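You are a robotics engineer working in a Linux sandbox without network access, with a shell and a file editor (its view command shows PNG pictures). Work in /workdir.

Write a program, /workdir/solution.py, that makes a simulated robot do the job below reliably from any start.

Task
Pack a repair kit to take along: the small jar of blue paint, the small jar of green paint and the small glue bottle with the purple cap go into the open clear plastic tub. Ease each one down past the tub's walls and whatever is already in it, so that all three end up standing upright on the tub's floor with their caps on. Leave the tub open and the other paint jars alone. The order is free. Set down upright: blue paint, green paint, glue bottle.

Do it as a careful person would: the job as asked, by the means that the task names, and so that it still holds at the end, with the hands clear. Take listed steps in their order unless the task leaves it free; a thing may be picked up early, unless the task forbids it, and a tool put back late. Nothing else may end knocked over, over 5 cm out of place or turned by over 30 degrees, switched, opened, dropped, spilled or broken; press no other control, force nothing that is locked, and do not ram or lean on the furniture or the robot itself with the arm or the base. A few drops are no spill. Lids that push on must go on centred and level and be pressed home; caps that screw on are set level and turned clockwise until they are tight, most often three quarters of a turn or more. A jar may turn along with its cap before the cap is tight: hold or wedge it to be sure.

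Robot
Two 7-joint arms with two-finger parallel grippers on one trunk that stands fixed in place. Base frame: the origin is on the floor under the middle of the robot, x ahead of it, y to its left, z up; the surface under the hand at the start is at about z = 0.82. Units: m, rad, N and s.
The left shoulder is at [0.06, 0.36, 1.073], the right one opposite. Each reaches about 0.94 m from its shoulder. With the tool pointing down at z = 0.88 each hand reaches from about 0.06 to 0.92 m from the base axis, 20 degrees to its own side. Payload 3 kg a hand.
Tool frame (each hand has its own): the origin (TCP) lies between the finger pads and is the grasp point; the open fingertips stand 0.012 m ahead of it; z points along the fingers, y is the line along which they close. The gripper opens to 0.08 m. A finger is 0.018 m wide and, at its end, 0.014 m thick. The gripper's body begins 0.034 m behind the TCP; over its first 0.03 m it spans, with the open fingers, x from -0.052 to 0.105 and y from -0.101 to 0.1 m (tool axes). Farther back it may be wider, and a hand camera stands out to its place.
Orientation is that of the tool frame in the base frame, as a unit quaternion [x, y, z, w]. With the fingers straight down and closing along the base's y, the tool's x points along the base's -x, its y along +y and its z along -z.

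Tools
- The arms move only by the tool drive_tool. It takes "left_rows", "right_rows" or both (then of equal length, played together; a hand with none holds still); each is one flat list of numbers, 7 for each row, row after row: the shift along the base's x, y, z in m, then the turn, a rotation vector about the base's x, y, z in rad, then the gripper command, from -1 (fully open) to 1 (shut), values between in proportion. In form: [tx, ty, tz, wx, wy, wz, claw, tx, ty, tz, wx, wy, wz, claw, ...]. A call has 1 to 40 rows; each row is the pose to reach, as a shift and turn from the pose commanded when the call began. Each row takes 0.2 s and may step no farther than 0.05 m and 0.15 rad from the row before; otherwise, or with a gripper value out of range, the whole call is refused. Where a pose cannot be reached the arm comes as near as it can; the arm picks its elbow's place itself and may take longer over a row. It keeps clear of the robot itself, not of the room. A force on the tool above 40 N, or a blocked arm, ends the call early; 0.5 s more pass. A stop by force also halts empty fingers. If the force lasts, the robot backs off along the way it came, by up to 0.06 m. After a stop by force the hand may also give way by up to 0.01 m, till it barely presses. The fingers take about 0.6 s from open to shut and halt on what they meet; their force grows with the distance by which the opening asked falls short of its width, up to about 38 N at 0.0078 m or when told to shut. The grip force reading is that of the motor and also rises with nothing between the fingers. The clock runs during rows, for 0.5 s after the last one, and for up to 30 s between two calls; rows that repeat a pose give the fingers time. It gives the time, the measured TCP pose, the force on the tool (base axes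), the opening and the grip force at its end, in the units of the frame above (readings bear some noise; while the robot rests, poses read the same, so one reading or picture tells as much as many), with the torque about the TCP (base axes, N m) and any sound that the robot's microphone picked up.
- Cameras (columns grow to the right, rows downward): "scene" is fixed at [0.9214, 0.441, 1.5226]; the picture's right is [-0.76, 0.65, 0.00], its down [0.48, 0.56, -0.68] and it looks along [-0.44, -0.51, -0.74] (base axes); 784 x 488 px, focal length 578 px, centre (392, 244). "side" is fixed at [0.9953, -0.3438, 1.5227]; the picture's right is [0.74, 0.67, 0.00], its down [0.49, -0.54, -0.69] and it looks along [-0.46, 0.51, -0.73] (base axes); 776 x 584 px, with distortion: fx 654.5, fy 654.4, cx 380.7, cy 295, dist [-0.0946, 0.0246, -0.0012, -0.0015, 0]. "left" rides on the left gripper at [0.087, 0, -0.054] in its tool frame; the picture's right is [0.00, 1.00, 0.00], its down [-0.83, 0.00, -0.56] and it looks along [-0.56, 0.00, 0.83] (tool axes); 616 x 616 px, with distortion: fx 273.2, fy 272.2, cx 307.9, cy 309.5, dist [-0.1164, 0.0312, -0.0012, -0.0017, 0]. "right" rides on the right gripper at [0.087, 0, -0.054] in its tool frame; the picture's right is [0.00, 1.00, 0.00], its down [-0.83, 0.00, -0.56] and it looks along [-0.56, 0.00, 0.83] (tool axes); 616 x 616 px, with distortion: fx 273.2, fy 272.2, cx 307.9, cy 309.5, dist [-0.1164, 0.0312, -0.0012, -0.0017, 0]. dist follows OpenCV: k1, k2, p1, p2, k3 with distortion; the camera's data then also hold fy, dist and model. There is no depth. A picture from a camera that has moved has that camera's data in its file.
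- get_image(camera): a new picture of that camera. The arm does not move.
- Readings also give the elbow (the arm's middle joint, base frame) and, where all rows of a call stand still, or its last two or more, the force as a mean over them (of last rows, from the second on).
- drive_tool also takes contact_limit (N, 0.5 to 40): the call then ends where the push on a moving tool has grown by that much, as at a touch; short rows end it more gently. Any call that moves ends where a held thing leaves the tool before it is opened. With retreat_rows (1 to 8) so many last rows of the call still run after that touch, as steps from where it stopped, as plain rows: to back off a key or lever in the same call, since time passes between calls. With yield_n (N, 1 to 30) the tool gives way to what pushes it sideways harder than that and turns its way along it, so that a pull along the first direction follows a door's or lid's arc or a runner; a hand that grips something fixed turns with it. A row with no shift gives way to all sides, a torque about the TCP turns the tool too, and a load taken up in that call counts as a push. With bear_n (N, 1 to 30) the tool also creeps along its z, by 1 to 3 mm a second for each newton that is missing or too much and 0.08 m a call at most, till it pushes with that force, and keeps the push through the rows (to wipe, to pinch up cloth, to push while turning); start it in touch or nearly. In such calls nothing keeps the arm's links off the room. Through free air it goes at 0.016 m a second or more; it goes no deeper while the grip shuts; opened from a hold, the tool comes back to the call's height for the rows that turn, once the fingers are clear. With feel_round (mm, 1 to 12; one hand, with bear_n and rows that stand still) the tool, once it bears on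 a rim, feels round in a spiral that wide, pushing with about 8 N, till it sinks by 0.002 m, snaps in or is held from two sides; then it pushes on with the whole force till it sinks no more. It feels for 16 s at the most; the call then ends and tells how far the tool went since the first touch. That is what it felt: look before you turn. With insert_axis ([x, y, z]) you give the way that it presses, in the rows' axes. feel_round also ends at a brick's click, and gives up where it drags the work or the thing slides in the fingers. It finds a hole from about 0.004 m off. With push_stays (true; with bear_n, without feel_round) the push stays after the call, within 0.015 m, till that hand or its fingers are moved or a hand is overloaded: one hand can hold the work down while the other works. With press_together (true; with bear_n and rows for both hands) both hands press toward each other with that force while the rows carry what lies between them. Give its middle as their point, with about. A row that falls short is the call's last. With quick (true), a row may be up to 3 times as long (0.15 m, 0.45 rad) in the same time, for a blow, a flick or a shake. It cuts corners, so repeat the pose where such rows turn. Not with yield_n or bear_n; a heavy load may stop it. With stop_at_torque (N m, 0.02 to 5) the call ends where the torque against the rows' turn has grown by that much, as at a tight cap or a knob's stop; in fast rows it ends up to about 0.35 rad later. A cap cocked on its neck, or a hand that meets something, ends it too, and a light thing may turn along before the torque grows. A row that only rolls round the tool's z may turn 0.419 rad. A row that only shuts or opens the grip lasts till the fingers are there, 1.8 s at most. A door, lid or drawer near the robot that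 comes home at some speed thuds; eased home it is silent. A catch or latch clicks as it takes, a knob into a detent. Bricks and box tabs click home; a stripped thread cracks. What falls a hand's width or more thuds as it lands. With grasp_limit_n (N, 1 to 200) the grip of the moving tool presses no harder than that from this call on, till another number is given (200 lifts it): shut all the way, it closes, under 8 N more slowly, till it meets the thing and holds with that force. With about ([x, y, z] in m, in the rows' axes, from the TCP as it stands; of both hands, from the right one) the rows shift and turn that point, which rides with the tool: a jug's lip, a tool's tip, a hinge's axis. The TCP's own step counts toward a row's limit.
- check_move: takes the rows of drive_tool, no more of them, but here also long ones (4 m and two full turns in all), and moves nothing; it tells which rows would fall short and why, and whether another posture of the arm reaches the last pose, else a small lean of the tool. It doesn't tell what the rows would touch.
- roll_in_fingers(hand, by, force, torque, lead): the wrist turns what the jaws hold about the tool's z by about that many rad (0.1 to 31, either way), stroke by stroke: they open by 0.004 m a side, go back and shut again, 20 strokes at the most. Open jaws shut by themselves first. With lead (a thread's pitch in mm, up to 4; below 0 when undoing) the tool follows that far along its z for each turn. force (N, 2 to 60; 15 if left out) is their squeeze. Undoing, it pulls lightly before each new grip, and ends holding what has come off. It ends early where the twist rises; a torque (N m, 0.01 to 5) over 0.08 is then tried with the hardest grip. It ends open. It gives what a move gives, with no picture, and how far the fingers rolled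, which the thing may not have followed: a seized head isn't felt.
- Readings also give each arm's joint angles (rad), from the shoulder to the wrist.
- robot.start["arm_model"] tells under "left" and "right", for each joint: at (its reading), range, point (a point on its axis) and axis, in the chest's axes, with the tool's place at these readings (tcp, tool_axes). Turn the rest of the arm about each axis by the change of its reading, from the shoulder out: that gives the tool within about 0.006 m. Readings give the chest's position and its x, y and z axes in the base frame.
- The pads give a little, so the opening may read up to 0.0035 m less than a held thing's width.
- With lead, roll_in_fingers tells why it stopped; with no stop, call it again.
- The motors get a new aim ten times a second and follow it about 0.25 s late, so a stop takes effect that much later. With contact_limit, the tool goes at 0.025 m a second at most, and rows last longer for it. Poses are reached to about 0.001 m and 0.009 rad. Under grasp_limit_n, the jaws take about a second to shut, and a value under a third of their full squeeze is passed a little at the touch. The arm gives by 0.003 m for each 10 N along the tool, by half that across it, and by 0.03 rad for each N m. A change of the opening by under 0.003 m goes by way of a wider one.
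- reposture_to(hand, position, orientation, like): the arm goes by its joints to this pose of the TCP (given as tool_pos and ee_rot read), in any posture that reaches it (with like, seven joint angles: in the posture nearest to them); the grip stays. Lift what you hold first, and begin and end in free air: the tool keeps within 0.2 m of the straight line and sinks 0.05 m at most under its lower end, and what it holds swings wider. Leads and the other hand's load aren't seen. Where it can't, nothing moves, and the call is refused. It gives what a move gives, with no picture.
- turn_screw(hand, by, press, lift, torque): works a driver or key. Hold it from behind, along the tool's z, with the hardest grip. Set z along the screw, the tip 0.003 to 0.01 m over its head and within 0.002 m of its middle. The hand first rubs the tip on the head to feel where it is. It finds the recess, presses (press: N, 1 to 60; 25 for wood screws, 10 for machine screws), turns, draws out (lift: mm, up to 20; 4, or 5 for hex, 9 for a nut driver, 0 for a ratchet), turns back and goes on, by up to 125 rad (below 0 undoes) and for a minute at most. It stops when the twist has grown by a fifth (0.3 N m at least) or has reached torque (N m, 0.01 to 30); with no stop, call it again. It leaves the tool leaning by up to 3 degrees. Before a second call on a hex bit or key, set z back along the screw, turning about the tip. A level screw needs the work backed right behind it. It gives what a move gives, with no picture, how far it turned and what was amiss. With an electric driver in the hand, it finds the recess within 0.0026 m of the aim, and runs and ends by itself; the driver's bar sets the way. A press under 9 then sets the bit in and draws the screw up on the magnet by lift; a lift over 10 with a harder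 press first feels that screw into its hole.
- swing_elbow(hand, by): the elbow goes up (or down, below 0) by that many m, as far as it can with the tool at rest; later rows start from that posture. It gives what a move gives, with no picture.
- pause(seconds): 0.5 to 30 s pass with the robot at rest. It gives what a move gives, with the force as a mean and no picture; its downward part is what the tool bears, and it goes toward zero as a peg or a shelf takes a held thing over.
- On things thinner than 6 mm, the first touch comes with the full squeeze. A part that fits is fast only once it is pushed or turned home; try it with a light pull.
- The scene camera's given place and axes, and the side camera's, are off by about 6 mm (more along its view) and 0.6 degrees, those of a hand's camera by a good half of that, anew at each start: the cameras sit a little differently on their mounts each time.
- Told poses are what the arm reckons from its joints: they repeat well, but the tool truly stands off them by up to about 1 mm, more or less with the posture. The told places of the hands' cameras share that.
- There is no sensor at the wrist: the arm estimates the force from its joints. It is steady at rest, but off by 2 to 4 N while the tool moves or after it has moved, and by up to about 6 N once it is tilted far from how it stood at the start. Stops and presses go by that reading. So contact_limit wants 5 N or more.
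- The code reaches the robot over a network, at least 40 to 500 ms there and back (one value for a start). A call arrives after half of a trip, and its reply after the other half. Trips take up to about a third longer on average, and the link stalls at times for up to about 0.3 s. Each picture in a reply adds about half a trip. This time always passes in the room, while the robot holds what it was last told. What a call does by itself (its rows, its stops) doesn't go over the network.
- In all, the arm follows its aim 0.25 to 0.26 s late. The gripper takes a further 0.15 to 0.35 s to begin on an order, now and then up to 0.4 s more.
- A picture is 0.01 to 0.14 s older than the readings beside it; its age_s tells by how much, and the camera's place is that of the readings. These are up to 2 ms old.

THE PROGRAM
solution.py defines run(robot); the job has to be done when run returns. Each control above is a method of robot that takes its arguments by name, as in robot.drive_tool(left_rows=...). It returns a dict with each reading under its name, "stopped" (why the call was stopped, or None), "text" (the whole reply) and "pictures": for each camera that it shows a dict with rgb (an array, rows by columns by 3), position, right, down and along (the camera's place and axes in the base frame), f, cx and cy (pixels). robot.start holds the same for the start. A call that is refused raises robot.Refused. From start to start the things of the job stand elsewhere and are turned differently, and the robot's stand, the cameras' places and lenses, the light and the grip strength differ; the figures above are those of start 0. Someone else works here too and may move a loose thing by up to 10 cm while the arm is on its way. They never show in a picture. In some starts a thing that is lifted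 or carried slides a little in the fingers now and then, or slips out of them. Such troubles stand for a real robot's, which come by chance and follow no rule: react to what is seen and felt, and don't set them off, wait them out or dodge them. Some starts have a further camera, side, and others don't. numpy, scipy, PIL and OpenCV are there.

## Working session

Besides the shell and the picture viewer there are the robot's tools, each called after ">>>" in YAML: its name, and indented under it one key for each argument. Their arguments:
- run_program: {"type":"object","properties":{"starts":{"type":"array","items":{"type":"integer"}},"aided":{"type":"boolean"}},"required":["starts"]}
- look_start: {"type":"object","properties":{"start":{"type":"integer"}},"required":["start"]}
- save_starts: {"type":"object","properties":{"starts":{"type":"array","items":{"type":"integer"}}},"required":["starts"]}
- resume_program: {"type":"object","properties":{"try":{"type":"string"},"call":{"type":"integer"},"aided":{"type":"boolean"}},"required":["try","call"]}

Start 0 reads:
clock: 0.0
left_tool_pos: [0.4774, 0.2252, 1.0868]
left_ee_rot: [0.0, 1.0, 0.0, 0.0]
left_contact_force: [0.0, 0.0, 0.0]
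left_moment: [0.0, 0.0, 0.0]
left_finger_gap: 0.0799
left_grip_force: 0.2
left_joint angles: [0.159, -0.346, 0.141, 2.393, 0.054, 1.091, 0.267]
left_elbow: [0.029, 0.3528, 1.398]
right_tool_pos: [0.6285, -0.2399, 1.1296]
right_ee_rot: [0.0, 1.0, 0.0, 0.0]
right_contact_force: [0.0, 0.0, 0.0]
right_moment: [0.0, 0.0, 0.0]
right_finger_gap: 0.0799
right_grip_force: 0.1
right_joint angles: [0.127, 0.066, 0.082, 1.834, -0.005, 1.241, 0.211]
right_elbow: [0.161, -0.3401, 1.3829]
chest position: [0.0001, -0.0, 1.0729]
chest axes: [[1.0, -0.0002, 0.0], [0.0002, 1.0, 0.0], [0.0, 0.0, 1.0]]
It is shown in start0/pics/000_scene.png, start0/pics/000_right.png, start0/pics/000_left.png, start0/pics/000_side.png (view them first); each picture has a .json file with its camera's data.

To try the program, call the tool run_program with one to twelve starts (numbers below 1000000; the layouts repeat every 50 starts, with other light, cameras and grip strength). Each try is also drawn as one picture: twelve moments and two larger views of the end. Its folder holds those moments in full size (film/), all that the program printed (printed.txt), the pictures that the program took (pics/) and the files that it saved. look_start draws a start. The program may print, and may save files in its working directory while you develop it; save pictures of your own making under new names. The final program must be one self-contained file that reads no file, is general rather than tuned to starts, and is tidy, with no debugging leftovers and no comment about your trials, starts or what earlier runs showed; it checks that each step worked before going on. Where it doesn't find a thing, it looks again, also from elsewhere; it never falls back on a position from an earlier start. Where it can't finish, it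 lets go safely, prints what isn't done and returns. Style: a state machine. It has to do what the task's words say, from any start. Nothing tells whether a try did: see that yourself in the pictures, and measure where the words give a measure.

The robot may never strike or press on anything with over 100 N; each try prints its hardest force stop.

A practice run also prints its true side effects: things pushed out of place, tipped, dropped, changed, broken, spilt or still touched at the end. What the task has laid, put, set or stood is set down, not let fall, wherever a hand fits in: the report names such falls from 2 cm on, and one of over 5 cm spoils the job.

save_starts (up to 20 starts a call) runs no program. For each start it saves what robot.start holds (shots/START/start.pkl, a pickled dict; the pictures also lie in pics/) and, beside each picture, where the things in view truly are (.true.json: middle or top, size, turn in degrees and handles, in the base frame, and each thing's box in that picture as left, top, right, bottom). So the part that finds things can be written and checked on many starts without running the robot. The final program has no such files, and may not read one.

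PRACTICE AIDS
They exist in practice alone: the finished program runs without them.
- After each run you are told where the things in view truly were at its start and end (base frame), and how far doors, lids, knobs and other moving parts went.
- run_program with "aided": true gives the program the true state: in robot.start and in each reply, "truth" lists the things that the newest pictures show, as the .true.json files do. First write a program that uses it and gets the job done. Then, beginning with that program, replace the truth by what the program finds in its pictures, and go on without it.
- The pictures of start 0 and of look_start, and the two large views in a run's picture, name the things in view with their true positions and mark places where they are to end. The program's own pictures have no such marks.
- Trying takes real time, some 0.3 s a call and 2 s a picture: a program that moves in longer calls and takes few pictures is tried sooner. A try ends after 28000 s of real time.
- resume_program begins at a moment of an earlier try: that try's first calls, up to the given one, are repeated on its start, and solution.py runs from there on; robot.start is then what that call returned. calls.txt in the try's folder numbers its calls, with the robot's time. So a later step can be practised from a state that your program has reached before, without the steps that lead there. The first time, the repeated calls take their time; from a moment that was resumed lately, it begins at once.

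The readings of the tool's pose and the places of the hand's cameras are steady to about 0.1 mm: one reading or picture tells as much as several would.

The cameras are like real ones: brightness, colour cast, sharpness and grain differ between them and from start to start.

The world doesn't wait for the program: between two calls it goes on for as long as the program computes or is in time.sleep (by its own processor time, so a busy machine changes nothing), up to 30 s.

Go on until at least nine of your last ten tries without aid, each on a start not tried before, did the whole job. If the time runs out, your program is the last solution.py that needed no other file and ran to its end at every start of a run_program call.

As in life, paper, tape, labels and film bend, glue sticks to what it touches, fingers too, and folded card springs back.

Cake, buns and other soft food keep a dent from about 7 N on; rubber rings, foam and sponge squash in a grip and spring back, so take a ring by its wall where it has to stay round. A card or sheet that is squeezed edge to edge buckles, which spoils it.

```bash
cd /workdir; ls -laR . | head -50; cat start0/pics/*.json; nproc; free -g; python3 -c "import cv2, scipy, numpy; print(cv2.__version__, scipy.__version__, numpy.__version__)"; pip list 2>/dev/null
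```

```text
.:
total 16
drwxr-xr-x  4 agent agent 4096 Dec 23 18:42 .
drwxr-xr-x 22 root  root  4096 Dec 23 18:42 ..
drwxr-xr-x  2 agent agent 4096 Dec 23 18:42 pics
drwxr-xr-x  3 agent agent 4096 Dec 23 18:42 start0

./pics:
total 8
drwxr-xr-x 2 agent agent 4096 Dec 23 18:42 .
drwxr-xr-x 4 agent agent 4096 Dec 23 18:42 ..

./start0:
total 12
drwxr-xr-x 3 agent agent 4096 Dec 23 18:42 .
drwxr-xr-x 4 agent agent 4096 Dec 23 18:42 ..
drwxr-xr-x 2 agent agent 4096 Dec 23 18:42 pics

./start0/pics:
total 2144
drwxr-xr-x 2 agent agent   4096 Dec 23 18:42 .
drwxr-xr-x 3 agent agent   4096 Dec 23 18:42 ..
-rw-r--r-- 1 agent agent    274 Jan  1  1970 000_left.json
-rw-r--r-- 1 agent agent 481989 Jan  1  1970 000_left.png
-rw-r--r-- 1 agent agent    274 Jan  1  1970 000_right.json
-rw-r--r-- 1 agent agent 412539 Jan  1  1970 000_right.png
-rw-r--r-- 1 agent agent    197 Jan  1  1970 000_scene.json
-rw-r--r-- 1 agent agent 615306 Jan  1  1970 000_scene.png
-rw-r--r-- 1 agent agent    276 Jan  1  1970 000_side.json
-rw-r--r-- 1 agent agent 654399 Jan  1  1970 000_side.png
{"position": [0.3909, 0.2255, 1.1409], "right": [-0.0004, 1.0, 0.0014], "down": [0.8265, -0.0004, 0.563], "along": [0.563, 0.0015, -0.8265], "f": 273.2, "cx": 307.9, "cy": 309.5, "fy": 272.2, "dist": [-0.1164, 0.0312, -0.0012, -0.0017, 0], "model": "radial", "age_s": 0.049}{"position": [0.5428, -0.2396, 1.1829], "right": [-0.0014, 1.0, 0.0018], "down": [0.827, 0.0001, 0.5622], "along": [0.5622, 0.0023, -0.827], "f": 273.2, "cx": 307.9, "cy": 309.5, "fy": 272.2, "dist": [-0.1164, 0.0312, -0.0012, -0.0017, 0], "model": "radial", "age_s": 0.037}{"position": [0.9214, 0.441, 1.5226], "right": [-0.7578, 0.6525, 0.0], "down": [0.4806, 0.5582, -0.6764], "along": [-0.4413, -0.5126, -0.7365], "f": 577.5, "cx": 392.0, "cy":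 244.0, "age_s": 0.051}{"position": [0.9953, -0.3438, 1.5227], "right": [0.7385, 0.6742, 0.0], "down": [0.49, -0.5367, -0.6869], "along": [-0.4632, 0.5073, -0.7267], "f": 654.5, "cx": 380.7, "cy": 295.0, "fy": 654.4, "dist": [-0.0946, 0.0246, -0.0012, -0.0015, 0], "model": "radial", "age_s": 0.034}2
               total        used        free      shared  buff/cache   available
Mem:               3           0           3           0           0           3
Swap:              0           0           0
4.12.0 1.16.1 2.3.5
```

View /workdir/start0/pics/000_scene.png

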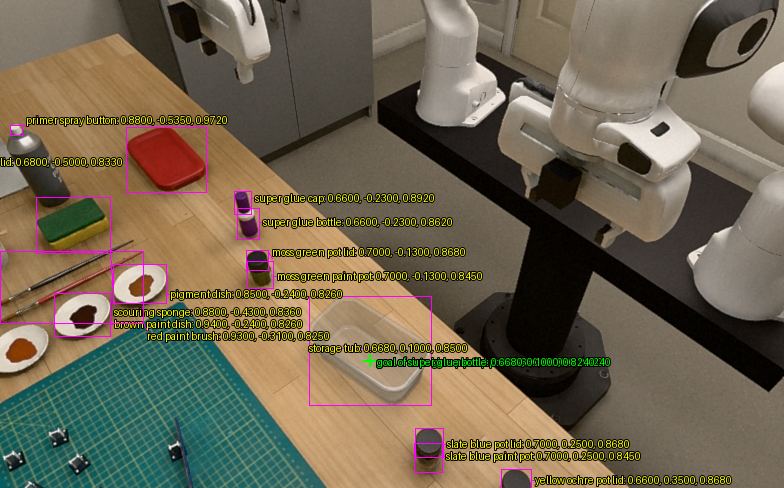

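View /workdir/start0/pics/000_right.png

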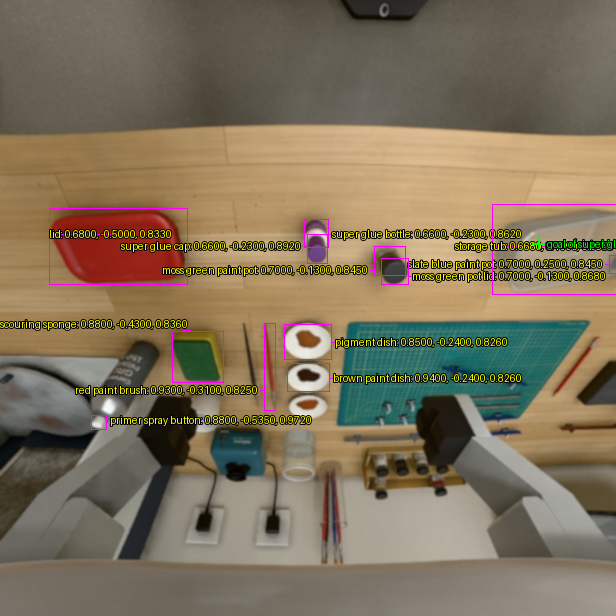

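View /workdir/start0/pics/000_left.png

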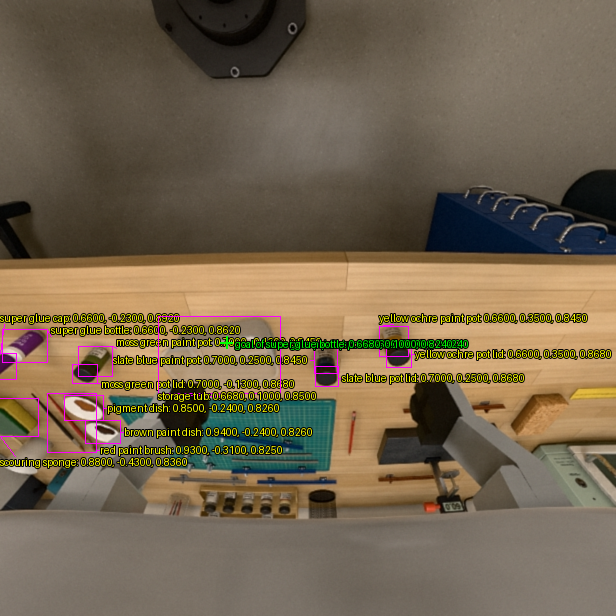

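View /workdir/start0/pics/000_side.png

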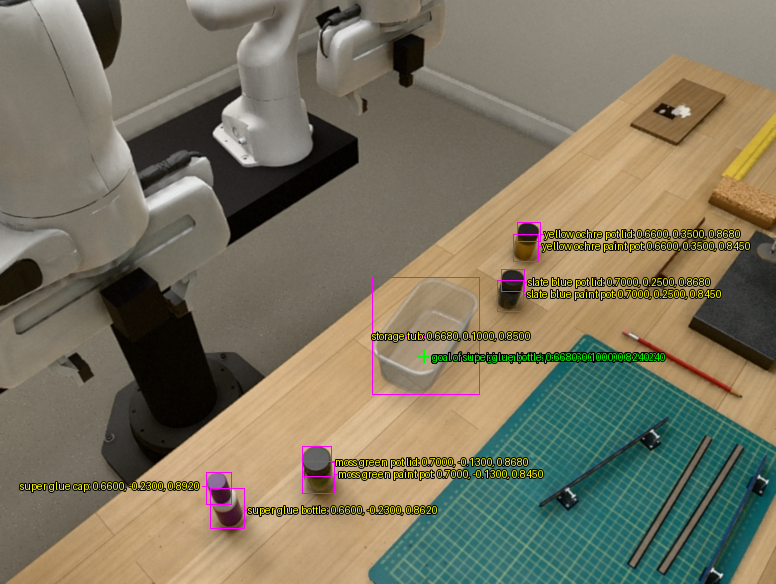

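>>> save_starts:
  starts: [0,1,2,3,4,5,6,7,8,9,10,11,12,13,14,15,16,17,18,19]

```text
shots/0: start.pkl, pics/000_scene.true.json, pics/000_right.true.json, pics/000_left.true.json, pics/000_side.true.json
shots/1: start.pkl, pics/000_scene.true.json, pics/000_right.true.json, pics/000_left.true.json, pics/000_side.true.json
shots/2: start.pkl, pics/000_scene.true.json, pics/000_right.true.json, pics/000_left.true.json, pics/000_side.true.json
shots/3: start.pkl, pics/000_scene.true.json, pics/000_right.true.json, pics/000_left.true.json, pics/000_side.true.json
shots/4: start.pkl, pics/000_scene.true.json, pics/000_right.true.json, pics/000_left.true.json, pics/000_side.true.json
shots/5: start.pkl, pics/000_scene.true.json, pics/000_right.true.json, pics/000_left.true.json, pics/000_side.true.json
shots/6: start.pkl, pics/000_scene.true.json, pics/000_right.true.json, pics/000_left.true.json, pics/000_side.true.json
shots/7: start.pkl, pics/000_scene.true.json, pics/000_right.true.json, pics/000_left.true.json, pics/000_side.true.json
shots/8: start.pkl, pics/000_scene.true.json, pics/000_right.true.json, pics/000_left.true.json, pics/000_side.true.json
shots/9: start.pkl, pics/000_scene.true.json, pics/000_right.true.json, pics/000_left.true.json, pics/000_side.true.json
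shots/10: start.pkl, pics/000_scene.true.json, pics/000_right.true.json, pics/000_left.true.json, pics/000_side.true.json
shots/11: start.pkl, pics/000_scene.true.json, pics/000_right.true.json, pics/000_left.true.json, pics/000_side.true.json
shots/12: start.pkl, pics/000_scene.true.json, pics/000_right.true.json, pics/000_left.true.json, pics/000_side.true.json
shots/13: start.pkl, pics/000_scene.true.json, pics/000_right.true.json, pics/000_left.true.json, pics/000_side.true.json
shots/14: start.pkl, pics/000_scene.true.json, pics/000_right.true.json, pics/000_left.true.json, pics/000_side.true.json
shots/15: start.pkl, pics/000_scene.true.json, pics/000_right.true.json, pics/000_left.true.json, pics/000_side.true.json
shots/16: start.pkl, pics/000_scene.true.json, pics/000_right.true.json, pics/000_left.true.json, pics/000_side.true.json
shots/17: start.pkl, pics/000_scene.true.json, pics/000_right.true.json, pics/000_left.true.json, pics/000_side.true.json
shots/18: start.pkl, pics/000_scene.true.json, pics/000_right.true.json, pics/000_left.true.json, pics/000_side.true.json
shots/19: start.pkl, pics/000_scene.true.json, pics/000_right.true.json, pics/000_left.true.json, pics/000_side.true.json
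```

```bash
cd /workdir; ls -R shots/0 shots/1; cat shots/0/pics/000_scene.true.json; echo; python3 -c "
import pickle
s=pickle.load(open('shots/0/start.pkl','rb'))
for k,v in s.items():
    if k=='pictures':
        for c,p in v.items(): print(c,{a:(b if a!='rgb' else b.shape) for a,b in p.items()})
    else: print(k,repr(v))
"
```

```text
shots/0:
pics
start.pkl

shots/0/pics:
000_left.json
000_left.png
000_left.true.json
000_right.json
000_right.png
000_right.true.json
000_scene.json
000_scene.png
000_scene.true.json
000_side.json
000_side.png
000_side.true.json

shots/1:
pics
start.pkl

shots/1/pics:
000_left.json
000_left.png
000_left.true.json
000_right.json
000_right.png
000_right.true.json
000_scene.json
000_scene.png
000_scene.true.json
000_side.json
000_side.png
000_side.true.json
{"time_s": 0.0, "things": [{"name": "slate blue paint pot", "centre": [0.7, 0.25, 0.845], "size": [0.034, 0.034, 0.05], "yaw": -90.0, "tilt": 0, "foot_top_z": [0.82, 0.87], "box": [414, 443, 442, 472]}, {"name": "carry box", "top": [0.668, 0.1, 0.824], "size": [0.13, 0.058], "yaw": -78.0}, {"name": "moss green paint pot", "centre": [0.7, -0.13, 0.845], "size": [0.034, 0.034, 0.05], "yaw": -90.0, "tilt": 0, "foot_top_z": [0.82, 0.87], "box": [247, 261, 273, 288]}, {"name": "super glue bottle", "centre": [0.66, -0.23, 0.862], "size": [0.027, 0.027, 0.085], "yaw": -90.0, "tilt": 0, "foot_top_z": [0.82, 0.905], "box": [237, 208, 259, 239]}, {"name": "super glue cap", "centre": [0.66, -0.23, 0.892], "size": [0.02, 0.02, 0.032], "yaw": -90.0, "tilt": 0, "foot_top_z": [0.876, 0.908], "box": [234, 191, 251, 214]}, {"name": "moss green pot lid", "centre": [0.7, -0.13, 0.868], "size": [0.032, 0.032, 0.011], "yaw": -90.0, "tilt": 0, "foot_top_z": [0.862, 0.873], "box": [246, 250, 268, 270]}, {"name":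 "yellow ochre pot lid", "centre": [0.66, 0.35, 0.868], "size": [0.032, 0.032, 0.011], "yaw": -90.0, "tilt": 0, "foot_top_z": [0.862, 0.873], "box": [501, 469, 531, 488]}, {"name": "slate blue pot lid", "centre": [0.7, 0.25, 0.868], "size": [0.032, 0.032, 0.011], "yaw": -90.0, "tilt": 0, "foot_top_z": [0.862, 0.873], "box": [415, 428, 443, 457]}, {"name": "yellow ochre paint pot", "centre": [0.66, 0.35, 0.845], "size": [0.034, 0.034, 0.05], "yaw": -90.0, "tilt": 0, "foot_top_z": [0.82, 0.87]}, {"name": "storage tub", "centre": [0.668, 0.1, 0.85], "size": [0.162, 0.09, 0.061], "yaw": -78.0, "tilt": 0, "foot_top_z": [0.82, 0.881], "box": [309, 296, 431, 405]}, {"name": "pigment dish", "centre": [0.85, -0.24, 0.826], "size": [0.078, 0.076, 0.013], "yaw": -90.0, "tilt": 0, "foot_top_z": [0.82, 0.833], "box": [113, 264, 166, 303]}, {"name": "lid", "centre": [0.68, -0.5, 0.833], "size": [0.17, 0.098, 0.017], "yaw": -90.0, "tilt": 3, "foot_top_z": [0.82, 0.847], "box": [126, 127, 206, 192]}, {"name": "primer spray button", "centre": [0.88, -0.535, 0.972], "handles": [[0.88, -0.535, 0.978]], "moves": "slides", "axis": [0.0, 0.0, -1.0], "now": -0.0, "shut_open": [0.0, 0.003], "box": [10, 125, 22, 135]}, {"name": "scouring sponge", "centre": [0.88, -0.43, 0.836], "corners": [[0.925, -0.46, 0.849], [0.925, -0.4, 0.823], [0.835, -0.4, 0.823], [0.835, -0.46, 0.823]], "top_z": 0.852, "box": [36, 197, 110, 253]}, {"name": "brown paint dish", "centre": [0.94, -0.24, 0.826], "size": [0.078, 0.076, 0.013], "yaw": -90.0, "tilt": 0, "foot_top_z": [0.82, 0.833], "box": [54, 293, 110, 336]}, {"name": "red paint brush", "centre": [0.93, -0.31, 0.825], "size": [0.225, 0.009, 0.01], "yaw": 0.0, "tilt": 0, "foot_top_z": [0.82, 0.83], "box": [0, 251, 143, 323]}]}
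stopped None
text 'clock: 0.0\nleft_tool_pos: [0.4774, 0.2252, 1.0868]\nleft_ee_rot: [0.0, 1.0, 0.0, 0.0]\nleft_contact_force: [0.0, 0.0, 0.0]\nleft_moment: [0.0, 0.0, 0.0]\nleft_finger_gap: 0.0799\nleft_grip_force: 0.2\nleft_joint angles: [0.159, -0.346, 0.141, 2.393, 0.054, 1.091, 0.267]\nleft_elbow: [0.029, 0.3528, 1.398]\nright_tool_pos: [0.6285, -0.2399, 1.1296]\nright_ee_rot: [0.0, 1.0, 0.0, 0.0]\nright_contact_force: [0.0, 0.0, 0.0]\nright_moment: [0.0, 0.0, 0.0]\nright_finger_gap: 0.0799\nright_grip_force: 0.1\nright_joint angles: [0.127, 0.066, 0.082, 1.834, -0.005, 1.241, 0.211]\nright_elbow: [0.161, -0.3401, 1.3829]\nchest position: [0.0001, -0.0, 1.0729]\nchest axes: [[1.0, -0.0002, 0.0], [0.0002, 1.0, 0.0], [0.0, 0.0, 1.0]]'
clock 0.0
left_tool_pos [0.4774, 0.2252, 1.0868]
left_ee_rot [0.0, 1.0, 0.0, 0.0]
left_contact_force [0.0, 0.0, 0.0]
left_moment [0.0, 0.0, 0.0]
left_finger_gap 0.0799
left_grip_force 0.2
left_joint angles [0.159, -0.346, 0.141, 2.393, 0.054, 1.091, 0.267]
left_elbow [0.029, 0.3528, 1.398]
right_tool_pos [0.6285, -0.2399, 1.1296]
right_ee_rot [0.0, 1.0, 0.0, 0.0]
right_contact_force [0.0, 0.0, 0.0]
right_moment [0.0, 0.0, 0.0]
right_finger_gap 0.0799
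right_grip_force 0.1
right_joint angles [0.127, 0.066, 0.082, 1.834, -0.005, 1.241, 0.211]
right_elbow [0.161, -0.3401, 1.3829]
chest position [0.0001, -0.0, 1.0729]
chest axes [[1.0, -0.0002, 0.0], [0.0002, 1.0, 0.0], [0.0, 0.0, 1.0]]
scene {'position': array([0.9214, 0.441 , 1.5226]), 'right': array([-0.7578,  0.6525,  0.    ]), 'down': array([ 0.4806,  0.5582, -0.6764]), 'along': array([-0.4413, -0.5126, -0.7365]), 'f': 577.5, 'cx': 392.0, 'cy': 244.0, 'age_s': 0.051, 'rgb': (488, 784, 3)}
right {'position': array([ 0.5428, -0.2396,  1.1829]), 'right': array([-0.0014,  1.    ,  0.0018]), 'down': array([8.270e-01, 1.000e-04, 5.622e-01]), 'along': array([ 0.5622,  0.0023, -0.827 ]), 'f': 273.2, 'cx': 307.9, 'cy': 309.5, 'fy': 272.2, 'dist': array([-0.1164,  0.0312, -0.0012, -0.0017,  0.    ]), 'model': 'radial', 'age_s': 0.037, 'rgb': (616, 616, 3)}
left {'position': array([0.3909, 0.2255, 1.1409]), 'right': array([-4.0e-04,  1.0e+00,  1.4e-03]), 'down': array([ 8.265e-01, -4.000e-04,  5.630e-01]), 'along': array([ 0.563 ,  0.0015, -0.8265]), 'f': 273.2, 'cx': 307.9, 'cy': 309.5, 'fy': 272.2, 'dist': array([-0.1164,  0.0312, -0.0012, -0.0017,  0.    ]), 'model': 'radial', 'age_s': 0.049, 'rgb': (616, 616, 3)}
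side {'position': array([ 0.9953, -0.3438,  1.5227]), 'right': array([0.7385, 0.6742, 0.    ]), 'down': array([ 0.49  , -0.5367, -0.6869]), 'along': array([-0.4632,  0.5073, -0.7267]), 'f': 654.5, 'cx': 380.7, 'cy': 295.0, 'fy': 654.4, 'dist': array([-0.0946,  0.0246, -0.0012, -0.0015,  0.    ]), 'model': 'radial', 'age_s': 0.034, 'rgb': (584, 776, 3)}
arm_model {'left': {'at': [0.15935, -0.34523, 0.14155, 2.3932, 0.05393, 1.09101, 0.26738], 'range': [[-2.86234, 2.86234], [-1.72788, 1.72788], [-2.86234, 2.86234], [0.10472, 3.03687], [-2.86234, 2.86234], [-0.57596, 3.12414], [-3.64774, 2.07694]], 'point': [[0.06, 0.36, 0.0], [0.06, 0.36, 0.0], [-0.0456, 0.377, 0.2974], [0.0285, 0.3533, 0.325], [0.3925, 0.2488, 0.2209], [0.3925, 0.2488, 0.2209], [0.4773, 0.2255, 0.1139]], 'axis': [[0.0, 0.0, -1.0], [0.1587, 0.9873, 0.0], [0.3341, -0.0537, -0.941], [0.2882, 0.9564, 0.0477], [-0.8555, 0.2347, 0.4615], [0.2646, 0.9644, -0.0001], [-0.0001, 0.0001, 1.0]], 'slides': [False, False, False, False, False, False, False], 'tcp': [0.4773, 0.2255, 0.0139], 'tool_axes': [[-1.0, 0.0005, -0.0001], [0.0005, 1.0, -0.0001], [0.0001, -0.0001, -1.0]]}, 'right': {'at': [0.12811, 0.06667, 0.08273, 1.83399, -0.00541, 1.24163, 0.21171], 'range': [[-2.86234, 2.86234], [-1.72788, 1.72788], [-2.86234, 2.86234], [0.10472, 3.03687], [-2.86234, 2.86234], [-0.57596, 3.12414], [-3.64774, 2.07694]], 'point': [[0.06, -0.36, 0.0], [0.06, -0.36, 0.0], [0.0809, -0.3573, 0.3153], [0.1614, -0.3401, 0.3098], [0.5427, -0.2583, 0.2636], [0.5427, -0.2583, 0.2636], [0.6287, -0.2398, 0.1565]], 'axis': [[0.0, 0.0, 1.0], [-0.1277, 0.9918, 0.0], [0.0661, 0.0085, 0.9978], [-0.209, 0.9779, 0.0055], [0.9249, 0.1995, -0.3237], [-0.2107, 0.9776, 0.0004], [-0.0006, 0.0002, -1.0]], 'slides': [False, False, False, False, False, False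, False], 'tcp': [0.6286, -0.2397, 0.0565], 'tool_axes': [[-1.0, -0.0006, 0.0006], [-0.0006, 1.0, 0.0002], [-0.0006, 0.0002, -1.0]]}}
```

>>> save_starts:
  starts: [20,21,22,23,24,25,26,27,28,29]

```text
shots/20: start.pkl, pics/000_scene.true.json, pics/000_right.true.json, pics/000_left.true.json, pics/000_side.true.json
shots/21: start.pkl, pics/000_scene.true.json, pics/000_right.true.json, pics/000_left.true.json, pics/000_side.true.json
shots/22: start.pkl, pics/000_scene.true.json, pics/000_right.true.json, pics/000_left.true.json, pics/000_side.true.json
shots/23: start.pkl, pics/000_scene.true.json, pics/000_right.true.json, pics/000_left.true.json, pics/000_side.true.json
shots/24: start.pkl, pics/000_scene.true.json, pics/000_right.true.json, pics/000_left.true.json, pics/000_side.true.json
shots/25: start.pkl, pics/000_scene.true.json, pics/000_right.true.json, pics/000_left.true.json, pics/000_side.true.json
shots/26: start.pkl, pics/000_scene.true.json, pics/000_right.true.json, pics/000_left.true.json, pics/000_side.true.json
shots/27: start.pkl, pics/000_scene.true.json, pics/000_right.true.json, pics/000_left.true.json, pics/000_side.true.json
shots/28: start.pkl, pics/000_scene.true.json, pics/000_right.true.json, pics/000_left.true.json, pics/000_side.true.json
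shots/29: start.pkl, pics/000_scene.true.json, pics/000_right.true.json, pics/000_left.true.json, pics/000_side.true.json
```

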